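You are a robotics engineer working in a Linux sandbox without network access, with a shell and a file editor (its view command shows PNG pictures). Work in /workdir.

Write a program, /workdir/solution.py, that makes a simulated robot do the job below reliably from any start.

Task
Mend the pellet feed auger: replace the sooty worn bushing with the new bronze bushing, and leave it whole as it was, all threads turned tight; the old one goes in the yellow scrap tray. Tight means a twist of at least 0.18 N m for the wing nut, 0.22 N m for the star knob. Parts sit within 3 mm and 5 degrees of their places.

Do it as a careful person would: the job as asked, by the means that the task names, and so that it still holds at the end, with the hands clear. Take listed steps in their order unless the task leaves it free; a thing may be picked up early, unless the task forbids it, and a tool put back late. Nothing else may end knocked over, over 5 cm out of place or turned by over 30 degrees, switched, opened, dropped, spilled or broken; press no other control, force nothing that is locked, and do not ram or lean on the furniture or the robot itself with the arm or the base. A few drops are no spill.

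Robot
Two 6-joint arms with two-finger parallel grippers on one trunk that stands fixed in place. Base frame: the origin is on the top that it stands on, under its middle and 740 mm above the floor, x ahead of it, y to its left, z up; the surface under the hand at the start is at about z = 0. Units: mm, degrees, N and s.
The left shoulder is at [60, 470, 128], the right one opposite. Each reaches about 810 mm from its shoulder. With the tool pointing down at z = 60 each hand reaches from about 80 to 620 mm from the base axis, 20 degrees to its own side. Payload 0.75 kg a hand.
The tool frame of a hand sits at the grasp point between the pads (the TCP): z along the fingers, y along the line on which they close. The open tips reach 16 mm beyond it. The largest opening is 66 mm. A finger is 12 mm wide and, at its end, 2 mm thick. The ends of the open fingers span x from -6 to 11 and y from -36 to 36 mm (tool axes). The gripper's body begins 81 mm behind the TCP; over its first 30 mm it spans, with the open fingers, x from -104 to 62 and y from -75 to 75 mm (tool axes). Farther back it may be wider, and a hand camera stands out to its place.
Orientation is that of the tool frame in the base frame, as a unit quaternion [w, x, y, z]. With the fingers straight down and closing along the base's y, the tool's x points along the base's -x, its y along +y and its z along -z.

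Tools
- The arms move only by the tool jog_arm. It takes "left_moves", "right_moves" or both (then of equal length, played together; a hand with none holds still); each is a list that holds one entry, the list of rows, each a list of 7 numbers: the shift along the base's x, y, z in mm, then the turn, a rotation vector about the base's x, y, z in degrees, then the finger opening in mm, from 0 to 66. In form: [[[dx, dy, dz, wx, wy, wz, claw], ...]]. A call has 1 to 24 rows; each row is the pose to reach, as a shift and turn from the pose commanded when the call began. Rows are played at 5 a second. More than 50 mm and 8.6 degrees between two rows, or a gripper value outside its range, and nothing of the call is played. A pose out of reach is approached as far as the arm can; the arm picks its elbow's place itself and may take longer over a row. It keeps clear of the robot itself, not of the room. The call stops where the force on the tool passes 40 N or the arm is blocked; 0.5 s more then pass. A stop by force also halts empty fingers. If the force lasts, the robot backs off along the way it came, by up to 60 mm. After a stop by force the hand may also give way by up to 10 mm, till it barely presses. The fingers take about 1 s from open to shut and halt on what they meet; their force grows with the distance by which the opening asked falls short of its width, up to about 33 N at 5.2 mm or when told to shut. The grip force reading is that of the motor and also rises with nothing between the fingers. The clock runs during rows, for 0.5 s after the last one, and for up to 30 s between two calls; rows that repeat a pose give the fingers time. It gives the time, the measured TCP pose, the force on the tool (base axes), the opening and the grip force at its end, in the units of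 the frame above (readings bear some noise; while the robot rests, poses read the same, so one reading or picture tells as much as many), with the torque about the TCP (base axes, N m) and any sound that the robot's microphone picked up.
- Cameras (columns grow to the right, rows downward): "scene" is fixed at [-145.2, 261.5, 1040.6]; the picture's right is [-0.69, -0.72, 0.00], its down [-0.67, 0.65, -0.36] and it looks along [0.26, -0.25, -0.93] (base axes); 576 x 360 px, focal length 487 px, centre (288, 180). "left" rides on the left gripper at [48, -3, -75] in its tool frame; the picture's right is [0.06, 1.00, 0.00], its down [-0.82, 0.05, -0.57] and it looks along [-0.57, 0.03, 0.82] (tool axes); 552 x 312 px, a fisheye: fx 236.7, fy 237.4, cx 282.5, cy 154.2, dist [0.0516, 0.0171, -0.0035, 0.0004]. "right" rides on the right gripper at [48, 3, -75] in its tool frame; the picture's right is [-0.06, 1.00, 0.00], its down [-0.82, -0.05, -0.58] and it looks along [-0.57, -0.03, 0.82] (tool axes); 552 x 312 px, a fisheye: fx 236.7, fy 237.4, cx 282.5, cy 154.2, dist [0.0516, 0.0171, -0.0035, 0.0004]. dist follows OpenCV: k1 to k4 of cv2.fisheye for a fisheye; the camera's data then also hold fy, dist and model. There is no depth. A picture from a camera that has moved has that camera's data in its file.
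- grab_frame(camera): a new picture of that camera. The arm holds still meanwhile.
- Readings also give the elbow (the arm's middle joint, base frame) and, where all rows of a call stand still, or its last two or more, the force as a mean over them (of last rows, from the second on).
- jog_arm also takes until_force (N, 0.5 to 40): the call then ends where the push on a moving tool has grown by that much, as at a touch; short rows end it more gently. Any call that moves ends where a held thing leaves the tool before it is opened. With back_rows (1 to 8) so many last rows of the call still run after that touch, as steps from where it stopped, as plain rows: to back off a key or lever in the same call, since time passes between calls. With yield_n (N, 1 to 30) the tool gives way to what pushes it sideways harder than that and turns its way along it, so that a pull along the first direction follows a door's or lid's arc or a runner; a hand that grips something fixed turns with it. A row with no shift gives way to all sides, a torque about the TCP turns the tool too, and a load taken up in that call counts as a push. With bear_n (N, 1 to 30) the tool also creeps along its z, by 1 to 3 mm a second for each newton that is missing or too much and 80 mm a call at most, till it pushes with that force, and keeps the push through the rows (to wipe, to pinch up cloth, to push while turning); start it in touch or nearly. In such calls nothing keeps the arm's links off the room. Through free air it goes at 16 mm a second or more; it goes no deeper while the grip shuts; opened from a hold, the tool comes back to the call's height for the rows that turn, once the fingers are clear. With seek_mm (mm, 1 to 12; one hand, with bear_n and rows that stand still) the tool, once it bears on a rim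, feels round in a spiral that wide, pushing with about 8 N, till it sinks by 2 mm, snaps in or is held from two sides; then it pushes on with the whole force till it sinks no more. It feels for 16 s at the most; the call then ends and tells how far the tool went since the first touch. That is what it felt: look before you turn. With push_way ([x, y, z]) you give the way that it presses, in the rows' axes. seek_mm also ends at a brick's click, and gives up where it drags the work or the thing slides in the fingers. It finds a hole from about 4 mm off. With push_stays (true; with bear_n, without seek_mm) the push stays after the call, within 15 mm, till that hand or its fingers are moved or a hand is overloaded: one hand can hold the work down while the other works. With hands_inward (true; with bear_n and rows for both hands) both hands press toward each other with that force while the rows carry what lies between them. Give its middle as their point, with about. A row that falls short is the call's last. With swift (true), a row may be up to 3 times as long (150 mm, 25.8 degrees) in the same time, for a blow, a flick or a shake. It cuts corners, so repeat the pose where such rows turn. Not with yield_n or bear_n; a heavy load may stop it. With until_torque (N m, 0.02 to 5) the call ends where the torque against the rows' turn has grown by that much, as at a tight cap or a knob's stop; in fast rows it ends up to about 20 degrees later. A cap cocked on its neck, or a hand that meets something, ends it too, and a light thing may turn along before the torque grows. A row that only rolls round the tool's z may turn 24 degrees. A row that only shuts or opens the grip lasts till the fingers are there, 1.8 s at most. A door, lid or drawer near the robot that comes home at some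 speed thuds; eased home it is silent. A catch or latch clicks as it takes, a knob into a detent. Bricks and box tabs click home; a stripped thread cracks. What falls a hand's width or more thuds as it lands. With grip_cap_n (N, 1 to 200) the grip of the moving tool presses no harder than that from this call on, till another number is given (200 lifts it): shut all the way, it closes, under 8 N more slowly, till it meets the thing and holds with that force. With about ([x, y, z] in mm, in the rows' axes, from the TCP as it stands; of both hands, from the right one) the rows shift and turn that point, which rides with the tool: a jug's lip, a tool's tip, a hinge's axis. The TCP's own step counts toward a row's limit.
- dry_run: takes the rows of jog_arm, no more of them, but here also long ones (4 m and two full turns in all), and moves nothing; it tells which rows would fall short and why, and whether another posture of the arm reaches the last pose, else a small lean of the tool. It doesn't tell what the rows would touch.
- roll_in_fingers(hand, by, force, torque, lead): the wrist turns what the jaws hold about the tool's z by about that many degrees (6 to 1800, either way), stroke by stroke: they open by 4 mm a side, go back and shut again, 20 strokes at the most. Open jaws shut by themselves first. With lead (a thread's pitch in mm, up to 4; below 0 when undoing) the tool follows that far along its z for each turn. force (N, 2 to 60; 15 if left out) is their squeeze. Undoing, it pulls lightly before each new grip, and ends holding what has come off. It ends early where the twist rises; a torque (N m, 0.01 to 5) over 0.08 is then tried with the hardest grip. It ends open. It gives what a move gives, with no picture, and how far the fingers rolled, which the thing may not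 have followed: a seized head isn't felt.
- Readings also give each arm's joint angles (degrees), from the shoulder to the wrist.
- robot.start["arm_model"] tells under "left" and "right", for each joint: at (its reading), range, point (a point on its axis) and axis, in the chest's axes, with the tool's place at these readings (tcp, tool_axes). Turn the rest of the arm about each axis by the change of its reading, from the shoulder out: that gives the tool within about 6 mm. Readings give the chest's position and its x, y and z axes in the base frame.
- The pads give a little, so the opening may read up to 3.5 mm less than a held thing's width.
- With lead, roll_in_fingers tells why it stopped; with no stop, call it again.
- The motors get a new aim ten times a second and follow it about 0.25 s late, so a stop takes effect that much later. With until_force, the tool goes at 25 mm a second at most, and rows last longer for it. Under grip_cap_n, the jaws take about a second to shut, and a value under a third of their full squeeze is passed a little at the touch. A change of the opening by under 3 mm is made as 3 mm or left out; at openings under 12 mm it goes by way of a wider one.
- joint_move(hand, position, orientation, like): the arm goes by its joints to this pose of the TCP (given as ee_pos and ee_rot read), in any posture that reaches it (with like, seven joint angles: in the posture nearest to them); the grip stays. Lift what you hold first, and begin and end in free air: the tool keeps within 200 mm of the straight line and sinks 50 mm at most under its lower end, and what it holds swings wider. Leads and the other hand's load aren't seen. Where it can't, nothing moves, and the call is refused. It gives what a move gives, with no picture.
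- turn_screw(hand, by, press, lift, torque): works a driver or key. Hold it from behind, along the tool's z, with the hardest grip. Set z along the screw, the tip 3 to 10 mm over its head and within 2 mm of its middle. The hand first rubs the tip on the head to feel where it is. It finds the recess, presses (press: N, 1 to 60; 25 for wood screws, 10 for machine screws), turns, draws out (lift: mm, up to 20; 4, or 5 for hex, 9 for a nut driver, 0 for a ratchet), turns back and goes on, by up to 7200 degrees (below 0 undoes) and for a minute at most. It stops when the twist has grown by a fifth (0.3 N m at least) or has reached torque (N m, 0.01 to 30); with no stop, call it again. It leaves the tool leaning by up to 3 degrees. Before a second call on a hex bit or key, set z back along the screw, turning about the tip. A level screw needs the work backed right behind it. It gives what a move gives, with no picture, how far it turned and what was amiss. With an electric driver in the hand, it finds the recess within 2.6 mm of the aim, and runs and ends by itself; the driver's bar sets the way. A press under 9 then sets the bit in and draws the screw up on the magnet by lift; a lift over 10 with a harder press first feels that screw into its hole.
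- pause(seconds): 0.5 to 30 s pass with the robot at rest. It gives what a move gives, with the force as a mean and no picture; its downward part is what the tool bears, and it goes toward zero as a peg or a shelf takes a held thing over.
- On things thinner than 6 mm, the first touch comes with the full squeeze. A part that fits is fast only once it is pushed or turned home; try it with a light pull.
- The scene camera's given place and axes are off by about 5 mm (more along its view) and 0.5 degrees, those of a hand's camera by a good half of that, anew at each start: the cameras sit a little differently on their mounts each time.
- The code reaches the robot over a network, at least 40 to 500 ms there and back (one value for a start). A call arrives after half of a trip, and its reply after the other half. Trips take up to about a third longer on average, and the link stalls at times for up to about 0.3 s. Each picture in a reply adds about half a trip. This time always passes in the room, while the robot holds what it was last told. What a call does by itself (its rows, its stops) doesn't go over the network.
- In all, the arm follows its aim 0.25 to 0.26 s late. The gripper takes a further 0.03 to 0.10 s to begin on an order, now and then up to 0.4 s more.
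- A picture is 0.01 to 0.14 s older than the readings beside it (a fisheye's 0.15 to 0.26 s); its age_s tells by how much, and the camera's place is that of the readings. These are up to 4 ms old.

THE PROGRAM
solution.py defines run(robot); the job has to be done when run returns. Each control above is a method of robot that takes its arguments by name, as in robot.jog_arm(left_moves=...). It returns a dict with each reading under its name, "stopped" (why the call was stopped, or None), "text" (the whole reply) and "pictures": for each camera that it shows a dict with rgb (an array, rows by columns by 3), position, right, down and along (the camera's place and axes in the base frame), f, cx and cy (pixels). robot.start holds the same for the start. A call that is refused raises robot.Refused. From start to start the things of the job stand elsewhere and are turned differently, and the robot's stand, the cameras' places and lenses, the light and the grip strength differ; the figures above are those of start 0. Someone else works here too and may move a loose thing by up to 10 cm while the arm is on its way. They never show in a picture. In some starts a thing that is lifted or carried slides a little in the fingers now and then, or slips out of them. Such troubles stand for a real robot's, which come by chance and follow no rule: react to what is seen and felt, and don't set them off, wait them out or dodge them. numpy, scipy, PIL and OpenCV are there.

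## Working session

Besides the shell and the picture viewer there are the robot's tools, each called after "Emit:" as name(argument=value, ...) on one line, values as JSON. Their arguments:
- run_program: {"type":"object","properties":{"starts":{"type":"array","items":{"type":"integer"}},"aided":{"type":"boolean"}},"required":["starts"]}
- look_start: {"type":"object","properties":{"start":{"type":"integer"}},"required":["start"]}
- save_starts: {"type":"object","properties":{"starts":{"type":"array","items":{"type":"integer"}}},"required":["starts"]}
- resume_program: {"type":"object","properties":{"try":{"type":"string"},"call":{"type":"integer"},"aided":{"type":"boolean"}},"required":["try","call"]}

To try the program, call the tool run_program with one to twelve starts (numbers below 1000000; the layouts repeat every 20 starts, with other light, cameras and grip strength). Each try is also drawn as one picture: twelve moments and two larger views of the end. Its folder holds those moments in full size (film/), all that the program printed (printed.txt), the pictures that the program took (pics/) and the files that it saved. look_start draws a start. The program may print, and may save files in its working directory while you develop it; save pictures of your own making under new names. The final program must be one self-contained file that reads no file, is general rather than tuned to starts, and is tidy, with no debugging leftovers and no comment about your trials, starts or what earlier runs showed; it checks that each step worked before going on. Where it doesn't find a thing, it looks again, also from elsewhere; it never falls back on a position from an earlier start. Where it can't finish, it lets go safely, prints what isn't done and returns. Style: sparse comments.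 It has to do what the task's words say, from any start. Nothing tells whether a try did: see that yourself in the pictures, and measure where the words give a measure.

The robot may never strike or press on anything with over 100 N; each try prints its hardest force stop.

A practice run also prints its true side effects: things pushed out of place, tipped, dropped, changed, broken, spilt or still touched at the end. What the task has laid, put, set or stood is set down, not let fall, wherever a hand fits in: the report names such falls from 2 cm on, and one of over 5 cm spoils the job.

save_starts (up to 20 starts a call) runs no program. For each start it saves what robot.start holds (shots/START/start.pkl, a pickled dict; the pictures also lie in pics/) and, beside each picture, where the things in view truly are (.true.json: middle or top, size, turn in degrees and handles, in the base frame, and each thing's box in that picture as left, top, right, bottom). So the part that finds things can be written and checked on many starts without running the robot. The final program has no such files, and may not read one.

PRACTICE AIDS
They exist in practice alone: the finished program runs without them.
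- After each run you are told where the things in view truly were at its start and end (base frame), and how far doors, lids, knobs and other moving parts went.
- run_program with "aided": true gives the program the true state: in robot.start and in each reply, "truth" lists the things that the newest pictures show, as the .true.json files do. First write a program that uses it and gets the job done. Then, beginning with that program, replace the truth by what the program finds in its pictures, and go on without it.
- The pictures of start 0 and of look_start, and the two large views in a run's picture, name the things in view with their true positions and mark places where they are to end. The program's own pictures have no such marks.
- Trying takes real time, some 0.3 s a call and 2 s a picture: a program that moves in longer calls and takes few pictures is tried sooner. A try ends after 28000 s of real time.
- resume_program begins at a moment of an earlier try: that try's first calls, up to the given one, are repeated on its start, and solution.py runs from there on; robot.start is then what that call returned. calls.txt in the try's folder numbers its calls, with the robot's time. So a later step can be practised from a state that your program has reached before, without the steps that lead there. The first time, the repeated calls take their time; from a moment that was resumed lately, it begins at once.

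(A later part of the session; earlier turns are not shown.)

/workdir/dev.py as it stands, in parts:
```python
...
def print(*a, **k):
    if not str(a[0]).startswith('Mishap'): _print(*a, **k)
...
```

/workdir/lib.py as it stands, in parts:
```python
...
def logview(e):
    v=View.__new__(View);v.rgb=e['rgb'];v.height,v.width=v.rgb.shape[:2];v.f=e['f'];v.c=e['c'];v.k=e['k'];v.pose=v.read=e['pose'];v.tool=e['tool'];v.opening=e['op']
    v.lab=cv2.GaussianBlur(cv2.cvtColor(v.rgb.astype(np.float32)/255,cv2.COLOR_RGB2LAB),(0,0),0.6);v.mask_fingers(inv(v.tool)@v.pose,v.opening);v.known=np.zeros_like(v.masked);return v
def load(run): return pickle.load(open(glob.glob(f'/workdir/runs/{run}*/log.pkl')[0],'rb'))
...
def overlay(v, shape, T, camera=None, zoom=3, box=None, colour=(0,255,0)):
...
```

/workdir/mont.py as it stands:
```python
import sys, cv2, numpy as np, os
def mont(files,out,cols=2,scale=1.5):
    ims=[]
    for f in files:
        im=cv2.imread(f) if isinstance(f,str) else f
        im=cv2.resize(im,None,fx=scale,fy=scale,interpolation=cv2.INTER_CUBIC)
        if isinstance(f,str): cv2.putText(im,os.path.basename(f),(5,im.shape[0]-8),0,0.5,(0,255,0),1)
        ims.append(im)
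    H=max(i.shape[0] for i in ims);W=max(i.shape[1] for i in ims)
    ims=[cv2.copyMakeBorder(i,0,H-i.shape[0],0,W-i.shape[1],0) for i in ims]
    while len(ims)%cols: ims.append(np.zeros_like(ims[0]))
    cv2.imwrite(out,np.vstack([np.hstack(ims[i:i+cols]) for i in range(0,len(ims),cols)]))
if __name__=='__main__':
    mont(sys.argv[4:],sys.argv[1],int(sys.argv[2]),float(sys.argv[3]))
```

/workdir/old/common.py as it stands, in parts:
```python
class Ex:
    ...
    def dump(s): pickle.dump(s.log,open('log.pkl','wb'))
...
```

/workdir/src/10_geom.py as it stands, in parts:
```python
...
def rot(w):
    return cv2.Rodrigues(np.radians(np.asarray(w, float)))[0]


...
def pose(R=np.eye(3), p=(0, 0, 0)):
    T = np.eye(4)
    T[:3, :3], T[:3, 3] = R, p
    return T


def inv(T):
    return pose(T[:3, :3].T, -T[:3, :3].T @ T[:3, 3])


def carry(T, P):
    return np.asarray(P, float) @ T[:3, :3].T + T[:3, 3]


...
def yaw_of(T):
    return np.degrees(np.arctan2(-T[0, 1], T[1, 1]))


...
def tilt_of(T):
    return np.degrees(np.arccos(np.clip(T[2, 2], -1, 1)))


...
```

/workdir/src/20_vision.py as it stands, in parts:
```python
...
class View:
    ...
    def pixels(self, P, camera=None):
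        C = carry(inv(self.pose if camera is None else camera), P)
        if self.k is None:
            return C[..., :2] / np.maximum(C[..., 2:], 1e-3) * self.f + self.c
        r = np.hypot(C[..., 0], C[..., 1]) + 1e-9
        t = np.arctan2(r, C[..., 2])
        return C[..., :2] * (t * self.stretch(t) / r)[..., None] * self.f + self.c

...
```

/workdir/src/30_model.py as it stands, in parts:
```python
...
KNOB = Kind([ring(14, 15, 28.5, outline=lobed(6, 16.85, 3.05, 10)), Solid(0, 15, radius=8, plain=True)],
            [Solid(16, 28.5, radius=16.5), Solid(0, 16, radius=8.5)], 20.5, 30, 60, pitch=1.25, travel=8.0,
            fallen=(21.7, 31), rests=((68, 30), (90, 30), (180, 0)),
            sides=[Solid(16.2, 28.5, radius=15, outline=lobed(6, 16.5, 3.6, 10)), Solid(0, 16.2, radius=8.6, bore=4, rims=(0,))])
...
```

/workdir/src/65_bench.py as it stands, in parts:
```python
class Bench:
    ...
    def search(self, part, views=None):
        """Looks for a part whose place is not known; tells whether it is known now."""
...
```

```bash
cd /workdir && cat lib.py && cat src/20_vision.py
```

```text
import glob,pickle,json,sys
exec(''.join(open(f).read() for f in sorted(glob.glob('/workdir/src/*.py'))))
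from mont import mont
np.set_printoptions(precision=2, suppress=True, linewidth=200)
def logview(e):
    v=View.__new__(View);v.rgb=e['rgb'];v.height,v.width=v.rgb.shape[:2];v.f=e['f'];v.c=e['c'];v.k=e['k'];v.pose=v.read=e['pose'];v.tool=e['tool'];v.opening=e['op']
    v.lab=cv2.GaussianBlur(cv2.cvtColor(v.rgb.astype(np.float32)/255,cv2.COLOR_RGB2LAB),(0,0),0.6);v.mask_fingers(inv(v.tool)@v.pose,v.opening);v.known=np.zeros_like(v.masked);return v
def load(run): return pickle.load(open(glob.glob(f'/workdir/runs/{run}*/log.pkl')[0],'rb'))
def ortho(v,T,half,px=400):
    g=(np.arange(px)+.5)/px*2*half-half;P=np.stack([*np.meshgrid(g,-g),np.zeros((px,px))],-1)
    return v.sample(v.pixels(carry(T,P)),v.rgb)[:,:,::-1].copy()
def plot(series,w=600,h=220,title=''):
    im=np.full((h,w,3),255,np.uint8);xs=np.concatenate([s[0] for s in series]);ys=np.concatenate([s[1] for s in series])
    x0,x1,y0,y1=xs.min(),xs.max()+1e-9,ys.min(),ys.max()+1e-9
    f=lambda x,y:(int(45+(x-x0)/(x1-x0)*(w-55)),int(h-18-(y-y0)/(y1-y0)*(h-28)))
    for y in np.linspace(y0,y1,5): cv2.line(im,f(x0,y),f(x1,y),(220,220,220));cv2.putText(im,'%.2f'%y,(0,f(x0,y)[1]+4),0,.38,(0,0,0))
    for x in np.linspace(x0,x1,5): cv2.line(im,f(x,y0),f(x,y1),(220,220,220));cv2.putText(im,'%.1f'%x,(f(x,y0)[0]-18,h-4),0,.38,(0,0,0))
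    for s,c in zip(series,[(200,0,0),(0,0,255),(0,160,0),(160,0,160),(0,160,160)]):
        p=[f(x,y) for x,y in zip(s[0],s[1])]
        for a in p: cv2.circle(im,a,2,c,-1)
        if len(s)>2: cv2.polylines(im,[np.array(p)],False,c)
    cv2.putText(im,title,(50,20),0,.5,(0,0,0));return im
def scenes():
    out=[]
    for f in sorted(glob.glob('/workdir/runs/*/scene.pkl')):
        pic,th,qs,start=pickle.load(open(f,'rb'));out.append((f.split('/')[-2].split('start')[1],pic,th,qs,start))
    return out
def allscenes():
    out=[(n,View(p),th) for n,p,th,qs,st in scenes()]
    for n in range(20):
        st=pickle.load(open(f'/workdir/shots/{n}/start.pkl','rb'));th={}
        for f in glob.glob(f'/workdir/shots/{n}/pics/*.true.json'):
            j=json.load(open(f))
            for t in (j if isinstance(j,list) else j.get('things',j)): th[t['name']]=t
        out.append((str(n),View(st['pictures']['scene']),th))
    return out
def anyview(e):
    if e['tool'] is not None: return logview(e)
    v=View.__new__(View);v.rgb=e['rgb'];v.height,v.width=v.rgb.shape[:2];v.f=e['f'];v.c=e['c'];v.k=e['k'];v.pose=v.read=e['pose']
    v.lab=cv2.GaussianBlur(cv2.cvtColor(v.rgb.astype(np.float32)/255,cv2.COLOR_RGB2LAB),(0,0),0.6);v.masked=v.known=np.zeros((v.height,v.width),bool);return v
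class FakeRobot:
    class Refused(Exception): pass
class _Unpk(pickle.Unpickler):
    def persistent_load(s, k): return FakeRobot() if k == 'ROBOT' else globals()[k]
    def find_class(s, m, n): return globals()[n] if n in globals() and 'numpy' not in m else super().find_class(m, n)
def ck(run, name):
    return _Unpk(open(glob.glob(f'/workdir/runs/{run}*/{name}.pkl')[0], 'rb')).load()[0].up()
def up(job):
    for a in job.arms:
        a.width=getattr(a,'width',0.);c=a.chain;tool,axes,points=c.links(np.zeros(6));c.sense=np.sign(axes[0,2]);c.bones=points[2]-points[1],norm(points[4]-points[2]),norm(tool[:3,3]-points[4])
    for p in job.parts: p.lifted_at=getattr(p,'lifted_at',0.);p.aloft=getattr(p,'aloft',False);p.threaded=getattr(p,'threaded',False);p.sought=getattr(p,'sought',[]);p.not_behind=getattr(p,'not_behind',[])
    return job
Job.up=up
def overlay(v, shape, T, camera=None, zoom=3, box=None, colour=(0,255,0)):
    cam = inv(T) @ (v.pose if camera is None else camera)
    P,_=seen_edges(v,shape,cam,(),1.5);uv=v.pixels(P,cam)
    c=np.median(uv,0).astype(int);r=box or int(np.abs(uv-c).max()+15)
    im=cv2.copyMakeBorder(v.rgb[:,:,::-1],r+300,r+300,r+300,r+300,0)[c[1]+300:c[1]+300+2*r,c[0]+300:c[0]+300+2*r]
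    z=zoom if box else 330/(2*r)
    im=cv2.resize(im,(int(round(2*r*z)),)*2,interpolation=cv2.INTER_CUBIC)
    for p in (uv-c+r+.5)*z: cv2.circle(im,(int(p[0]),int(p[1])),1,colour,-1)
    return im
def showmap(job, marks=(), name='/tmp/m.png'):
    im=np.zeros((680,1200,3),np.uint8)
    b=cv2.resize(job.table.bare.astype(np.uint8)*90,(1200,680),interpolation=0);im[:]=b[...,None]
    for p in job.table.obstacles: cv2.circle(im,(int(p[1]+600),int(p[0]+40)),2,(0,int(p[2]*.9),255),-1)
    for p in job.things()[::3]: cv2.circle(im,(int(p[1]+600),int(p[0]+40)),1,(255,100,0),-1)
    for p in marks: cv2.circle(im,(int(p[1]+600),int(p[0]+40)),4,(0,255,0),1)
    im=cv2.resize(im[::-1,::-1],None,fx=.75,fy=.75,interpolation=cv2.INTER_AREA)
    cv2.imwrite(name,im);return im
def pics(run, camera):
    out=[]
    for f in sorted(glob.glob(f'/workdir/runs/{run}*/pics/*_{camera}.json')):
        j=json.load(open(f));j['rgb']=cv2.imread(f[:-4]+'png')[:,:,::-1].copy();j['file']=f.split('/')[-1];out.append(j)
    return out
FINGER = np.array([(-34, 9, -72), (-22.4, 5.7, -40), (-2, 0, 16), (7.7, 0, 16), (7.7, 2.1, 16), (14.8, 17.4, -20),
                   (20, 19, -24), (20, 75, -24), (0, 95, -60), (-34, 60, -72)])
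FINGER_EDGES = [((5.4, 0.06, 15.95), (-2.0, 0.06, 16.02), np.linspace(0.1, 0.75, 6)),
                ((-2.0, 0.06, 16.02), (-22.45, 5.73, -40), np.linspace(0.08, 0.9, 22)),
                ((15.94, 19.81, -25), (7.72, 2.1, 16), np.linspace(0.25, 0.92, 16))]


class View:
    """One picture with its lens."""

    def __init__(self, picture):
        self.rgb = picture["rgb"]
        self.height, self.width = self.rgb.shape[:2]
        self.f = np.array([picture["f"], picture.get("fy", picture["f"])])
        self.c = np.array([picture["cx"], picture["cy"]]) - 0.5
        self.k = picture.get("dist")
        axes = np.array([picture["right"], picture["down"], picture["along"]]).T
        self.read = pose(Rotation.from_matrix(axes).as_matrix(), picture["position"])
        self.pose = self.read
        self.lab = cv2.GaussianBlur(cv2.cvtColor(self.rgb.astype(np.float32) / 255, cv2.COLOR_RGB2LAB), (0, 0), 0.6)
        self.masked = np.zeros((self.height, self.width), bool)

    def pixels(self, P, camera=None):
        C = carry(inv(self.pose if camera is None else camera), P)
        if self.k is None:
            return C[..., :2] / np.maximum(C[..., 2:], 1e-3) * self.f + self.c
        r = np.hypot(C[..., 0], C[..., 1]) + 1e-9
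        t = np.arctan2(r, C[..., 2])
        return C[..., :2] * (t * self.stretch(t) / r)[..., None] * self.f + self.c

    def stretch(self, t):
        t2, k = t * t, self.k
        return 1 + t2 * (k[0] + t2 * (k[1] + t2 * (k[2] + t2 * k[3])))

    def rays(self, uv):
        """Unit rays in the camera's own axes."""
        m = (np.asarray(uv, float) - self.c) / self.f
        r = np.hypot(m[..., 0], m[..., 1]) + 1e-9
        t = np.arctan(r)
        if self.k is not None:
            for _ in range(8):
                t = r / self.stretch(t)
        return np.concatenate([m * (np.sin(t) / r)[..., None], np.cos(t)[..., None]], -1)

    def sample(self, uv, image=None):
        uv = np.atleast_2d(uv).astype(np.float32)
        flat = uv.reshape(-1, uv.shape[-2], 2)
        out = cv2.remap(self.lab if image is None else image, flat[..., 0], flat[..., 1], cv2.INTER_CUBIC,
                        borderMode=cv2.BORDER_REPLICATE)
        return out.reshape(uv.shape[:-1] + out.shape[2:])

    def clear(self, uv):
        i = np.round(uv).astype(int)
        ok = (i[..., 0] >= 0) & (i[..., 0] < self.width) & (i[..., 1] >= 0) & (i[..., 1] < self.height)
        ok[ok] = ~self.masked[i[ok][:, 1], i[ok][:, 0]]
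        return ok

    def mask_fingers(self, mount, opening):
        t = np.linspace(0, 1, 8, endpoint=False)[:, None, None]
        outline = (FINGER + t * (np.roll(FINGER, -1, 0) - FINGER)).transpose(1, 0, 2).reshape(-1, 3) + Y * opening / 2
        mask = np.zeros((self.height, self.width), np.uint8)
        for side in (-1, 1):
            cv2.fillPoly(mask, [np.round(self.pixels(outline * (1, side, 1), mount)).astype(np.int32)], 1)
        rows, cols = np.mgrid[:self.height, :self.width]
        mask[np.hypot(cols - self.c[0], rows - self.c[1]) > 1.13 * self.f[0]] = 1
        mask[[0, -1]] = 1
        self.masked = cv2.dilate(mask, np.ones((5, 5), np.uint8)) > 0

    def project_edges(self, P, along, camera):
        uv = self.pixels(P, camera)
        t = self.pixels(P + 0.2 * along, camera) - uv
        length = np.linalg.norm(t, axis=1) + 1e-9
        return uv, np.c_[t[:, 1], -t[:, 0]] / length[:, None], length * 5

    def edges_near(self, uv, normal, reach, rising=False):
        """Offsets and strengths of the three strongest edges along each normal."""
        t = np.arange(-reach - 1, reach + 1.1, 0.5)
        line = uv[:, None] + t[None, :, None] * normal[:, None]
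        side = np.c_[-normal[:, 1], normal[:, 0]][:, None]
        profile = sum(self.sample(line + k * side) for k in (-1, 0, 1)) / 3
        slope = profile[:, 2:] - profile[:, :-2]
        g = np.maximum(slope[..., 0], 0) if rising else np.linalg.norm(slope, axis=2)
        a, b, c = g[:, :-2], g[:, 1:-1], g[:, 2:]
        peak = np.where((b > a) & (b >= c), b, 0)
        offset = t[2:-2] + 0.25 * (a - c) / np.minimum(a - 2 * b + c, -1e-6)
        best = np.argsort(-peak, 1)[:, :3]
        return np.take_along_axis(offset, best, 1), np.take_along_axis(peak, best, 1)

    def contrasts(self):
        """For each of 12 directions, how much of an edge lies across it at each pixel."""
        gx, gy = (cv2.Sobel(self.lab, cv2.CV_32F, i, 1 - i) / 8 for i in (1, 0))
        maps = []
        for a in np.arange(12) * np.pi / 12:
            c, s = np.cos(a), np.sin(a)
            g = np.clip(np.linalg.norm(gx * c + gy * s, axis=2) - np.linalg.norm(gy * c - gx * s, axis=2), 0, None)
            g = np.where(self.masked, 0.1, g / (g + 2)).astype(np.float32)
            maps.append(cv2.GaussianBlur(g, (0, 0), 1.5))
        return np.array(maps)

    def contrast(self, P, along, camera, shifts):
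        """The mean contrast that these edges meet when moved by each of the shifts, in pixels."""
        uv, normal, _ = self.project_edges(P, along, camera)
        bins = np.round(np.arctan2(normal[:, 1], normal[:, 0]) / np.pi * 12).astype(int) % 12
        x, y = (np.clip(np.round(uv[:, i] + shifts[:, i, None]).astype(int), 0, size - 1) for i, size in enumerate((self.width, self.height)))
        return self.contrasts[bins, y, x].mean(1)

    def best_turn(self, P, along, camera, reach):
        """The turn of the camera, by up to reach pixels, that lays these edges on the most contrast."""
        shifts, middle = square(reach, 1), np.median(self.pixels(P, camera), 0)
        best = shifts[self.contrast(P, along, camera, shifts).argmax()]
        return pose(rot(np.degrees(np.cross(self.rays(middle + best), self.rays(middle)))))


class Solid:
    """An upright prism: a round one, or one over a polygon. Plain solids hide edges but offer none."""

    def __init__(self, z0, z1, centre=(0, 0), radius=None, outline=None, plain=False, bore=0.0, rims=(0, 1), uprights=True):
        self.z, self.centre, self.radius, self.bore = (z0, z1), np.array(centre, float), radius, bore
        self.outline = None if outline is None else np.array(outline, float) + self.centre
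        self.plain, self.rims, self.uprights = plain, rims, uprights

    def edges(self, eye, step):
        points, along = [], []

        def line(a, b):
            a, b = np.array(a, float), np.array(b, float)
            n = max(1, round(norm(b - a) / step))
            points.append(a + (np.arange(n)[:, None] + 0.5) / n * (b - a))
            along.append(np.tile((b - a) / norm(b - a), (n, 1)))

        def circle(radius, z):
            a = np.linspace(0, 2 * np.pi, max(12, int(2 * np.pi * radius / step)), endpoint=False)
            points.append(np.c_[self.centre + radius * np.c_[np.cos(a), np.sin(a)], 0 * a + z])
            along.append(np.c_[-np.sin(a), np.cos(a), 0 * a])

        for z in (self.z[i] for i in self.rims):
            if self.outline is None:
                circle(self.radius, z)
            else:
                for a, b in zip(self.outline, np.roll(self.outline, -1, 0)):
                    line((*a, z), (*b, z))
        if self.bore:
            circle(self.bore, self.z[int(eye[2] > self.z[0])])
        corners = self.outline
        if corners is None:
            d = eye[:2] - self.centre
            a = np.arctan2(d[1], d[0]) + np.array([-1, 1]) * np.arccos(min(1, self.radius / (norm(d) + 1e-6)))
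            corners = self.centre + self.radius * np.c_[np.cos(a), np.sin(a)]
        elif self.radius:
            facing = np.linalg.det(np.stack([np.roll(corners, -1, 0) - corners, eye[:2] - corners], 1)) > 0
            corners = corners[facing != np.roll(facing, 1)]
        for c in corners if self.uprights else ():
            line((*c, self.z[0]), (*c, self.z[1]))
        return np.vstack(points), np.vstack(along)

    def points(self, step=6.0):
        """Points all over its walls and its top."""
        if self.outline is None:
            a = np.linspace(0, 2 * np.pi, max(8, int(2 * np.pi * self.radius / step)), endpoint=False)
            rim = self.centre + self.radius * np.c_[np.cos(a), np.sin(a)]
        else:
            rim = np.vstack([np.linspace(a, b, 1 + int(norm(b - a) / step), endpoint=False)
                             for a, b in zip(self.outline, np.roll(self.outline, -1, 0))])
        top = np.mgrid[rim[:, 0].min():rim[:, 0].max():step * 1.5, rim[:, 1].min():rim[:, 1].max():step * 1.5].reshape(2, -1).T
        if self.outline is None:
            top = top[np.linalg.norm(top - self.centre, axis=1) < self.radius]
        levels = np.linspace(*self.z, 2 + int((self.z[1] - self.z[0]) / step / 2))
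        return np.vstack([np.c_[xy, np.full(len(xy), z)] for xy, z in [(top, self.z[1]), *((rim, z) for z in levels)]])

    def hides(self, P, eye, skin=0.3):
        D = eye - P
        D = np.where(np.abs(D) < 1e-6, 1e-6, D)
        a, b = (self.z[0] + skin - P[:, 2]) / D[:, 2], (self.z[1] - skin - P[:, 2]) / D[:, 2]
        near, far = np.maximum(np.minimum(a, b), 0), np.minimum(np.maximum(a, b), 1)
        if self.radius is None:
            a = (self.outline.min(0) + skin - P[:, :2]) / D[:, :2]
            b = (self.outline.max(0) - skin - P[:, :2]) / D[:, :2]
            return np.minimum(far, np.maximum(a, b).min(1)) > np.maximum(near, np.minimum(a, b).max(1))
        o = P[:, :2] - self.centre
        A, B = (D[:, :2] ** 2).sum(1), (o * D[:, :2]).sum(1)
        root = np.sqrt(np.maximum(B * B - A * ((o * o).sum(1) - (self.radius - skin) ** 2), 0))
        return np.minimum(far, (root - B) / A) > np.maximum(near, (-root - B) / A)


class Wire:
    """An edge that hides nothing."""

    plain = False

    def __init__(self, points):
        self.points = np.array(points, float)

    def edges(self, eye, step):
        along = np.gradient(self.points, axis=0)
        return self.points, along / np.linalg.norm(along, axis=1)[:, None]

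    def hides(self, P, eye, skin):
        return np.zeros(len(P), bool)


class Fin:
    """A thin plate in the x-z plane. Its outline is convex and open at its root."""

    plain = False

    def __init__(self, corners, half):
        self.outline = np.vstack([np.linspace(a, b, round(norm(b - a) / 1.6), endpoint=False) for a, b in zip(corners, corners[1:])])
        self.points, self.half = np.insert(self.outline, 1, 0, 1), half

    def edges(self, eye, step):
        P, along = self.points, np.gradient(self.points, axis=0)
        along /= np.linalg.norm(along, axis=1)[:, None]
        across = np.cross(along, Y)
        facing = ((eye - P) * across).sum(1) * ((P - P.mean(0)) * across).sum(1) > 0
        seen = np.r_[facing | (eye[1] > self.half), facing | (eye[1] < -self.half)]
        return np.vstack([P + Y * self.half, P - Y * self.half])[seen], np.vstack([along, along])[seen]

    def hides(self, P, eye, skin):
        share = P[:, 1] / (P[:, 1] - eye[1] + 1e-9)
        offsets, sides = (P + (eye - P) * share[:, None])[:, None, ::2] - self.outline, np.roll(self.outline, -1, 0) - self.outline
        left = sides[:, 0] * offsets[..., 1] > sides[:, 1] * offsets[..., 0]
        return (share > 0) & (left.all(1) | ~left.any(1)) & ~np.isclose(np.abs(P[:, 1]), self.half)


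def ring(radius, z0, z1, centre=(0, 0), **options):
    """A round solid of which only the top rim shows."""
    return Solid(z0, z1, centre, radius, rims=(1,), uprights=False, **options)


def block(x0, x1, y0, y1, z0, z1, **options):
    return Solid(z0, z1, outline=[(x0, y0), (x1, y0), (x1, y1), (x0, y1)], **options)


def lobed(count, radius, depth, points):
    a = np.linspace(0, 2 * np.pi, count * points, endpoint=False)
    return (radius - depth * (1 - np.cos(count * a)) / 2)[:, None] * np.c_[np.cos(a), np.sin(a)]


def rounded(x, y, radius):
    a = np.radians([0, 45, 90])
    corner = np.c_[x - radius + radius * np.cos(a), y - radius + radius * np.sin(a)]
    return np.vstack([corner, corner[::-1] * (-1, 1), -corner, corner[::-1] * (1, -1)])


def seen_edges(view, solids, camera, others=(), step=2.0):
    """Edge points of the solids that this camera sees; others are (solids, their pose in the same frame)."""
    eye = camera[:3, 3]
    P, along = (np.vstack(a) for a in zip(*(s.edges(eye, step) for s in solids if not s.plain)))
    uv, _, length = view.project_edges(P, along, camera)
    ok = view.clear(uv) & (length > 0.2)
    for shape, T in [(solids, np.eye(4)), *others]:
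        local, local_eye = carry(inv(T), P), carry(inv(T), eye)
        for s in shape:
            ok &= ~s.hides(local, local_eye, 0.3 if shape is solids else -0.5)
    return P[ok], along[ok]


def fit_edges(view, edges, camera_at, prior, reaches, noise=1.2, rising=False, start=0.0):
    """Fits the parameters d of camera_at(d) so that edges(camera) meet the picture's.

    Gives d, its covariance, the share of edge points that were met, and their number."""
    d, weight = np.zeros(len(prior)) + start, np.linalg.inv(prior)
    spread, share, count = prior, 0.0, 0
    for reach in reaches:
        camera = camera_at(d)
        P, along = edges(camera)
        if len(P) < 8:
            return d, prior, 0.0, 0
        uv, normal, _ = view.project_edges(P, along, camera)
        offset, strength = view.edges_near(uv, normal, reach, rising)
        w = np.clip((strength - 1) / 5, 0, 1) / (1 + (offset / max(reach / 3, 0.6)) ** 2) ** 2
        e, w = offset[np.arange(len(P)), w.argmax(1)], w.max(1)
        J = np.array([((view.pixels(P, camera_at(d + 0.01 * unit)) - uv) * normal).sum(1) * 100 for unit in np.eye(len(d))]).T
        spread = np.linalg.inv(J.T @ (J * w[:, None]) / noise ** 2 + weight)
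        d = d + spread @ (J.T @ (w * e) / noise ** 2 - weight @ d)
        share, count = float(np.mean((np.abs(e) < 0.9) & (w > 0.08))), len(P)
    return d, spread, share, count


def fit_part(view, shape, guess, spread, reaches, others=(), camera=None, step=1.5):
    """The pose near the guess at which the shape's edges meet the picture's, and the share that do."""
    camera = view.pose if camera is None else camera
    around = [(solids, inv(guess) @ T) for solids, T in others]
    d, _, share, _ = fit_edges(view, lambda eye: seen_edges(view, shape, eye, around, step),
                               lambda d: inv(nudge(guess, d)) @ camera, spread, reaches, 0.8)
    return nudge(guess, d), share


def likeness(view, shape, T, others):
    """How well the view bears out the shape at T, judged by its edges of the direction that shows least."""
    camera = inv(T) @ view.pose
    P, along = seen_edges(view, shape, camera, [(solids, inv(T) @ place) for solids, place in others], 1.5)
    if len(P) < 8:
        return 0.0
    uv, normal, length = view.project_edges(P, along, camera)
    at = uv + np.multiply.outer((-0.6, 0, 0.6), normal)
    across, lengthwise = (np.linalg.norm(view.sample(at + way) - view.sample(at - way), axis=2) for way in (normal, normal[:, ::-1] * (-1, 1)))
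    edge = np.maximum(across - 1.5 * lengthwise, 0).max(0)
    weights = np.cos(np.arctan2(normal[:, 1:], normal[:, :1]) - np.arange(6) * np.pi / 6) ** 4 * np.minimum(length / 2, 1)[:, None]
    return float((edge / (edge + 3) @ weights / (weights.sum(0) + 2)).min())


def slide_into_place(views, shape, guess, shifts):
    """The guess, slid by that one of the level shifts with which the shape's edges meet the most contrast, and that contrast."""
    shifts, score = np.c_[shifts, np.zeros(len(shifts))], np.zeros(len(shifts))
    for view in views:
        camera = inv(guess) @ view.pose
        P, along = seen_edges(view, shape, camera)
        if len(P) >= 8:
            middle = carry(guess, P.mean(0))
            score += view.contrast(P, along, camera, view.pixels(middle + shifts) - view.pixels(middle))
    return pose(p=shifts[score.argmax()]) @ guess, score.max()
```

```bash
cd /workdir && cat > t35.py <<'E'
from lib import *
L=load('063_start1040')
ims=[]
def G(x,z,tilt,yaw):
    return pose(rot(Y*(180-tilt))@rot(Z*yaw),(x,0,z))
for i in (57,58,68,69,79):
    e=L[i];v=logview(e);mount=inv(v.tool)@v.pose
    g=e['grasp'];print(i,g[:3,3],tilt_of(g),yaw_of(g))
    ims.append(overlay(v,KNOB.edges,g,mount,zoom=2.2,box=75))
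    raw=overlay(v,KNOB.edges,g,mount,zoom=2.2,box=75,colour=(0,255,0))
row1=np.hstack(ims)
ims=[]
for i,j in ((57,58),(58,58),(68,69),(69,69),(79,80)):
    e=L[i];v=logview(e);mount=inv(v.tool)@v.pose
    ims.append(overlay(v,KNOB.edges,L[j]['grasp'],mount,zoom=2.2,box=75,colour=(0,0,255)))
cv2.imwrite('/tmp/a.png',np.vstack([row1,np.hstack(ims)]))
E
python3 t35.py
```

```text
57 [-4.93  0.03 32.92] 167.73499736404784 -0.5220696525350699
58 [-4.39  0.02 32.48] 167.62950024220808 0.11907775510933984
68 [-4.62  0.06 32.59] 167.68342564403142 -59.26016079649571
69 [-10.37   0.08  33.3 ] 159.6967371209055 -58.04753364881816
79 [-4.8  -0.01 32.46] 167.82607634753526 -59.353782429795444
```

View /tmp/a.png

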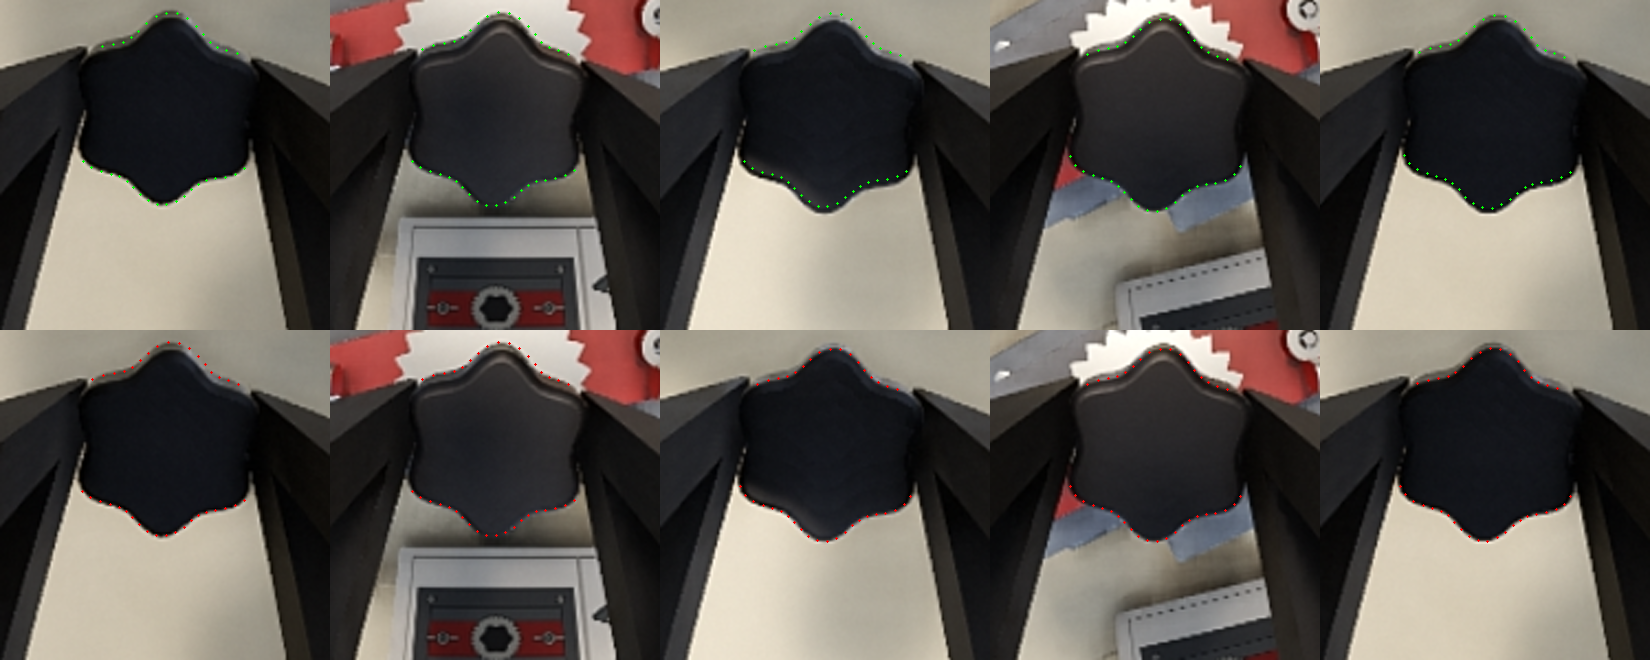

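```bash
cd /workdir && ls -d runs/* | sed 's/_start.*//' | sort | uniq -c | awk '{printf "%s:%s ", $2, $1}' | sed 's/runs\///g'; echo; grep -h -B2 -E 'held .* n (24|120) ' runs/0[3-6]*/trace.txt | grep held | sed 's/  */ /g; s/\[ /[/g; s/ \]/]/g' | awk '{print}' | grep -c . ; for k in knob gear bushing plate nut; do echo $k $(grep -h -E "held $k .* n (1|5) " runs/0[3-6]*/trace.txt | wc -l) $(grep -h -E "held $k .* n (24|120) " runs/0[3-6]*/trace.txt | wc -l); done
```

```text
002:1 003:1 004:1 005:2 006:2 007:1 008:1 009:1 010:1 011:1 012:1 013:1 014:1 015:1 016:1 017:1 018:1 019:1 020:2 021:12 022:8 023:1 024:1 025:2 026:3 027:1 028:1 029:2 030:3 031:1 032:1 033:6 034:1 035:10 036:10 037:6 038:1 039:1 040:1 041:1 042:1 043:1 044:1 045:1 046:1 047:1 048:6 049:8 050:10 051:1 052:1 053:12 054:12 055:12 056:12 057:12 058:12 059:12 060:12 061:1 062:12 063:4 
285
knob 452 21
gear 410 3
bushing 445 0
plate 567 5
nut 554 66
```

```bash
cd /workdir && cat > t36.py <<'E'
import glob,re
for f in sorted(glob.glob('runs/0[3-6]*/trace.txt')):
    L=[re.sub(r'\s+',' ',l).replace('[ ','[').replace(' ]',']') for l in open(f) if ' held ' in l]
    for i,l in enumerate(L):
        m=re.search(r'held (\w+) .* n (\d+) share ([\d.]+)',l)
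        if m and m[2] in('24','120') and m[1]!='nut':
            g=lambda l:re.search(r'held \w+ (\[.*?\]) y(\S+) t(\d+) .* share ([\d.]+) (.*)',l)
            a,b,c=g(L[i-2]),g(L[i-1]),g(l)
            print(f.split('/')[1],l.split()[3],m[1],a[1],a[3],a[4],'|',b[4],'|',c[1],c[3],c[4],'ACC' if float(c[4])>max(float(a[4]),float(b[4]) if float(b[4])>float(a[4])+.08 else 0)+.2 else '',c[5][:40])
E
python3 t36.py
```

```text
049_start141 18 knob [7.2 -0. 30.5] 17 0.62 | 0.62 | [0.8 -0.2 35.7] 10 0.75  [([118.0, -111.0, 212.0], -104.0, 11)] 
049_start141 19 knob [7.2 -0.1 29.8] 17 0.62 | 0.62 | [-1.2 -0.2 35.7] 2 0.95 ACC [([161.0, -307.0, 46.0], -32.0, 11)] 
050_start161 13 knob [7.6 0.1 29.9] 17 0.41 | 0.48 | [-3.9 0. 38.5] 3 0.88 ACC [([117.0, -113.0, 215.0], -105.0, 15)] 
050_start164 20 knob [0.4 0.1 34.1] 0 0.31 | 0.31 | [-3. 0.2 35.1] 8 0.43  [([284.0, 110.0, 214.0], 149.0, 1)] 
050_start164 21 knob [0.7 0.2 33.8] 1 0.22 | 0.32 | [1. -0.1 33.] 8 0.41  [([278.0, 325.0, 51.0], 104.0, 1)] 
050_start168 20 gear [-0.6 0.1 18.9] 0 0.06 | 0.10 | [1.9 -0. 16.7] 16 0.15  [([185.0, 110.0, 143.0], -89.0, 0)] 
053_start181 24 knob [6.7 -0.2 31.7] 18 0.24 | 0.46 | [1. -0.1 33.6] 2 0.81 ACC [([117.0, -114.0, 217.0], -105.0, 16)] 
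054_start195 81 plate [-0.6 -0. 18.7] 0 0.27 | 0.30 | [2.4 -0.1 17.2] 16 0.34  [([185.0, 110.0, 111.0], -90.0, 0)] 
054_start201 13 knob [5.9 -0.1 31.3] 18 0.35 | 0.35 | [0.3 -0. 33.4] 2 0.72 ACC [([118.0, -114.0, 216.0], -107.0, 20)] 
054_start201 31 plate [-8.6 -0.1 21.2] 31 0.47 | 0.51 | [-5. 0.1 27.2] 24 0.51  [([114.0, -109.0, 111.0], 90.0, 0)] 
056_start241 13 knob [4.2 -0.2 31.9] 12 0.67 | 0.67 | [1.1 0. 34.] 4 0.73  [] 
056_start241 59 plate [-2.9 1.2 18.7] 33 0.60 | 0.60 | [-3.3 1. 17.] 41 0.85 ACC [] 
057_start244 53 gear [-0.1 -0. 19.2] 1 0.37 | 0.37 | [-0.6 -0. 18.2] 8 0.33  [] 
057_start252 13 knob [-3.3 -0.1 31.7] 12 0.62 | 0.62 | [1.4 0.2 33.8] 4 0.66  [] 
057_start252 14 knob [-3.3 -0.1 31.5] 12 0.61 | 0.65 | [1. -0.1 30.7] 5 0.75  [] 
058_start272 64 knob [-3.9 -0.3 31.7] 12 0.54 | 0.54 | [-2.7 0.1 36.6] 4 0.67  [([138.0, 59.0, 219.0], 76.0, 21)] 
058_start272 65 knob [-3.9 -0.2 31.8] 12 0.65 | 0.65 | [0.5 0.1 33.1] 4 0.72  [([212.0, 256.0, 53.0], -120.0, 21)] 
059_start272 13 knob [-3.2 -0.2 31.4] 12 0.56 | 0.56 | [-6. 0. 38.6] 4 0.78 ACC [([139.0, 60.0, 219.0], 76.0, 19)] 
059_start276 191 plate [-0.8 0.1 18.5] 1 0.21 | 0.55 | [-0.2 -0.4 23.8] 6 0.74  [([290.0, 115.0, 175.0], -90.0, 4)] 
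059_start281 13 knob [4.6 0.1 31.9] 12 0.35 | 0.62 | [0.1 0.1 32.5] 4 0.71  [([116.0, -111.0, 213.0], -134.0, 6)] 
059_start281 49 plate [-2.9 0.7 17.1] 33 0.52 | 0.52 | [-4.5 0.6 17.4] 41 0.89 ACC [([116.0, -109.0, 136.0], 92.0, 13)] 
059_start281 84 gear [5.2 -0.1 19.6] 30 0.63 | 0.63 | [8.9 0.1 20.4] 38 0.32  [([231.0, -354.0, 41.0], 179.0, 0)] 
059_start292 13 knob [-4.2 -0.2 32.6] 12 0.59 | 0.59 | [-3.3 0.1 38.8] 4 0.67  [([140.0, 58.0, 218.0], 76.0, 21)] 
059_start292 14 knob [-4. -0.3 32.1] 12 0.57 | 0.57 | [0.6 0.1 33.3] 4 0.62  [([188.0, 293.0, 51.0], -32.0, 22)] 
063_start1012 13 knob [-4.2 -0.1 31.7] 12 0.54 | 0.54 | [-2.1 -0.1 35.7] 4 0.65  [([140.0, 59.0, 212.0], 77.0, 20)] 
063_start1012 14 knob [-4.1 -0. 31.4] 12 0.57 | 0.57 | [-1.7 0.3 34.8] 4 0.80 ACC [([189.0, 277.0, 50.0], -30.0, 21)] 
063_start1032 13 knob [-2.8 -0. 31.6] 12 0.43 | 0.46 | [-2. 0.2 38.1] 4 0.65 ACC [([138.0, 60.0, 217.0], 77.0, 19)] 
063_start1040 68 knob [-4.5 0.1 31.] 13 0.69 | 0.77 | [-10.4 0.1 33.3] 20 1.00 ACC [([218.0, 281.0, 50.0], -30.0, 0)] 
063_start1040 79 knob [-4.3 -0. 30.6] 12 0.69 | 0.69 | [-10.2 0. 33.2] 20 1.00 ACC [([217.0, 284.0, 49.0], 1.0, 0)] 
```

```bash
cd /workdir && cat > t37.py <<'E'
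import glob,re,numpy as np,collections
R=collections.defaultdict(list)
for f in sorted(glob.glob('runs/05[3-9]*/trace.txt')+glob.glob('runs/06*/trace.txt')):
    L=[re.sub(r'\s+',' ',l).replace('[ ','[').replace(' ]',']') for l in open(f)]
    step=None;seq=[];lean=0;held=None
    for i,l in enumerate(L):
        if ' STEP ' in l or 'DONE' in l or 'MISHAP' in l:
            if seq: R[step].append((f.split('/')[1],lean,held,seq))
            seq=[]
            if ' STEP ' in l: step=int(l.split()[3])
        if ' held ' in l and not seq: held=re.search(r'held \w+ (\[.*?\] y\S+ t\d+) .* share ([\d.]+)',l).groups()
        if ' gate ' in l:
            j=i-1
            while ' mv ' not in L[j]: j-=1
            m=re.search(r'mv \[(\S+) (\S+) (\S+)\] y(\S+) t(\d+) err \[(\S+) (\S+) (\S+)',L[j]);lean=int(m[5])
            g=re.search(r'gate (\w+) \[(\S+) (\S+)\] (\S+)',l)
            seq.append((g[1]=='passed',float(g[2]),float(g[3]),float(m[8]),float(g[4])))
import pickle;pickle.dump(dict(R),open('/tmp/R.pkl','wb'))
for step in sorted(R):
    for lo,hi in ((0,5),(6,18),(19,60)):
        S=[r for r in R[step] if lo<=r[1]<=hi]
        if S: print(step,'lean',lo,hi,'n',len(S),'misses',np.bincount([min(12,sum(not g[0] for g in r[3])) for r in S]))
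print()
for r in R[12]:
    if r[1]>5 or len(r[3])>2: print(r[0],r[1],r[2],' '.join(('P' if g[0] else 'm')+'%.1f'%g[3] for g in r[3]),r[3][-1][1:3])
E
python3 t37.py
```

```text
Traceback (most recent call last):
  File "/workdir/t37.py", line 11, in <module>
    if ' held ' in l and not seq: held=re.search(r'held \w+ (\[.*?\] y\S+ t\d+) .* share ([\d.]+)',l).groups()
                                       ^^^^^^^^^^^^^^^^^^^^^^^^^^^^^^^^^^^^^^^^^^^^^^^^^^^^^^^^^^^^^^^^^^^^^
AttributeError: 'NoneType' object has no attribute 'groups'
```

```bash
cd /workdir && sed -i "s/if ' held ' in l and not seq/if ' held ' in l and ' pic ' in l and not seq/" t37.py && python3 t37.py
```

```text
7 lean 0 5 n 36 misses [35  1]
7 lean 6 18 n 38 misses [36  2]
7 lean 19 60 n 12 misses [12]
8 lean 0 5 n 56 misses [46  2  0  0  0  0  0  0  0  0  0  0  8]
8 lean 6 18 n 20 misses [19  1]
8 lean 19 60 n 12 misses [12]
9 lean 0 5 n 49 misses [44  4  1]
9 lean 6 18 n 25 misses [17  7  1]
9 lean 19 60 n 3 misses [2 0 0 0 0 0 1]
10 lean 0 5 n 45 misses [39  2  1  0  1  1  0  0  0  0  0  0  1]
10 lean 6 18 n 29 misses [22  5  1  0  0  0  0  0  0  0  0  0  1]
10 lean 19 60 n 4 misses [4]
11 lean 0 5 n 54 misses [47  5  2]
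11 lean 6 18 n 13 misses [11  1  0  0  0  1]
11 lean 19 60 n 4 misses [1 3]
12 lean 0 5 n 50 misses [40  7  1  0  2]
12 lean 6 18 n 20 misses [14  3  1  0  0  0  0  0  0  0  0  0  2]
12 lean 19 60 n 4 misses [2 0 0 0 0 0 0 0 0 0 0 0 2]

054_start192 36 ('[-10.6 -0. 26.9] y125 t36', '1.00') P-2.6 (0.6, 0.2)
054_start200 12 ('[-4.1 -0.1 31.6] y-1 t12', '0.89') P0.9 (-0.2, -0.6)
055_start220 12 ('[-9.1 0. 34.9] y-0 t12', '0.84') P1.8 (-0.7, -0.4)
055_start221 13 ('[4.6 0.3 34.9] y0 t13', '0.77') m3.3 P0.0 (-0.3, 2.1)
055_start232 12 ('[-3.8 0.1 31.9] y0 t13', '0.89') P1.0 (0.8, -0.8)
056_start210 6 ('[-2.9 0. 36.] y-0 t6', '1.00') m3.7 m3.6 P2.1 (-1.0, -0.1)
056_start217 24 ('[-8. 0.1 31.5] y58 t24', '1.00') P-0.1 (-0.8, -1.1)
057_start260 12 ('[-3.8 -0.1 32.4] y-0 t12', '0.92') P0.1 (0.0, -0.2)
057_start261 13 ('[4.6 -0. 32.3] y-0 t13', '0.79') m3.6 m3.7 m3.7 m3.6 m3.7 m4.0 m3.6 m3.7 m3.9 m3.9 m3.9 m3.9 (-2.6, 1.8)
057_start261 12 ('[4.7 0. 32.1] y0 t12', '0.82') P0.5 (0.3, 0.6)
058_start265 0 ('[-0.5 0. 32.2] y-0 t0', '1.00') m4.9 m4.3 P0.5 (0.8, 0.4)
058_start267 0 ('[-0.7 -0. 36.4] y0 t0', '0.95') m4.3 m4.0 m4.0 m4.1 P-1.6 (-0.4, -1.3)
058_start268 12 ('[-4.4 0. 32.8] y-60 t12', '1.00') P1.3 (-0.4, 0.5)
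058_start272 12 ('[-4.2 -0.3 31.4] y0 t12', '0.97') m4.2 P-1.0 (1.0, -0.3)
059_start272 12 ('[-4.9 -0.2 31.1] y-59 t12', '0.92') P-1.3 (0.4, -0.7)
059_start274 0 ('[-0.1 -0.1 32.4] y-0 t0', '0.97') m4.3 m3.8 m4.2 m4.9 P0.4 (0.3, 0.5)
059_start280 12 ('[-5.3 0.1 31.9] y-0 t12', '1.00') P1.2 (-0.5, 0.1)
059_start281 12 ('[4.8 -0.1 31.8] y0 t12', '0.82') m5.7 P-1.0 (-0.8, -0.7)
059_start292 12 ('[-3.5 -0. 32.7] y-0 t12', '0.92') P-1.2 (-0.6, -0.3)
060_start301 12 ('[4.2 -0.2 31.9] y0 t12', '0.82') P-0.3 (0.3, -0.4)
060_start304 6 ('[-1.3 0. 31.9] y-60 t6', '0.97') P1.1 (-0.3, 0.6)
063_start1012 12 ('[-4.7 0. 30.6] y0 t12', '0.94') P2.5 (-0.8, -0.4)
063_start1020 12 ('[-4.8 0. 31.6] y-0 t12', '0.86') P0.3 (-0.5, 0.1)
063_start1032 12 ('[-4.2 0.2 31.6] y0 t12', '0.89') P0.4 (-0.5, -0.8)
063_start1040 12 ('[-4.6 -0. 32.7] y0 t12', '0.83') m4.9 m6.4 m7.1 m6.5 m6.8 m3.3 m6.8 m6.6 m7.1 m6.6 m3.7 m4.1 (-0.5, 0.3)
063_start1040 19 ('[-10.1 0.1 32.8] y-58 t20', '0.85') m3.5 m3.4 m3.7 m3.2 m3.9 m3.7 m3.8 m3.8 m3.9 m3.5 m3.9 m3.7 (1.1, 2.4)
063_start1040 19 ('[-9.9 0. 32.8] y-58 t20', '0.89') m3.3 m2.9 m3.7 m3.4 m3.6 m3.4 m3.2 m3.9 m3.3 m3.6 m3.7 m3.5 (-2.1, 0.2)
```

```bash
cd /workdir && cat > t38.py <<'E'
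from lib import *
S=[]
for f in sorted(glob.glob('runs/05[3-9]*/log.pkl')+glob.glob('runs/06*/log.pkl')):
    L=pickle.load(open(f,'rb'))
    for i,e in enumerate(L):
        if e.get('load')=='star knob' and e['op']>20:
            t=[t for t in (e['truth'] or []) if 'knob' in t['name'] and 'centre' in t]
            e=dict(e);e['t']=t[0] if t else None;e['run']=f.split('/')[1];e['i']=i;e['first']=L[i-1].get('load')!='star knob'
            e.pop('truth');S.append(e)
pickle.dump(S,open('/tmp/knobs.pkl','wb'));print(len(S),sum(e['t'] is not None for e in S))
E
python3 t38.py; cat > t39.py <<'E'
from lib import *
S=pickle.load(open('/tmp/knobs.pkl','rb'))
ims=[]
for want in (0,12,-12,24,36):
    c=[e for e in S if abs((180-tilt_of(e['grasp']))*np.sign(-e['grasp'][0,3])-want)<2.5 and e['i']>30 and (e['t'] is None or e['t']['tilt']<3)]
    print(want,len(c))
    col=[]
    for e in (c[::max(1,len(c)//3)]*3)[:3]:
        im=e['rgb'][:,:,::-1];v=logview(e);uv=v.pixels(carry(e['grasp'],Z*24),inv(v.tool)@v.pose).astype(int)
        im=im[uv[1]-55:uv[1]+55,uv[0]-55:uv[0]+55];im=(255*(im/255.)**0.5).astype(np.uint8)
        col.append(cv2.resize(im,(330,330),interpolation=cv2.INTER_CUBIC))
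    ims.append(np.vstack(col))
cv2.imwrite('/tmp/a.png',np.hstack(ims))
E
python3 t39.py
```

```text
384 245
0 106
12 35
-12 17
24 2
36 2
```

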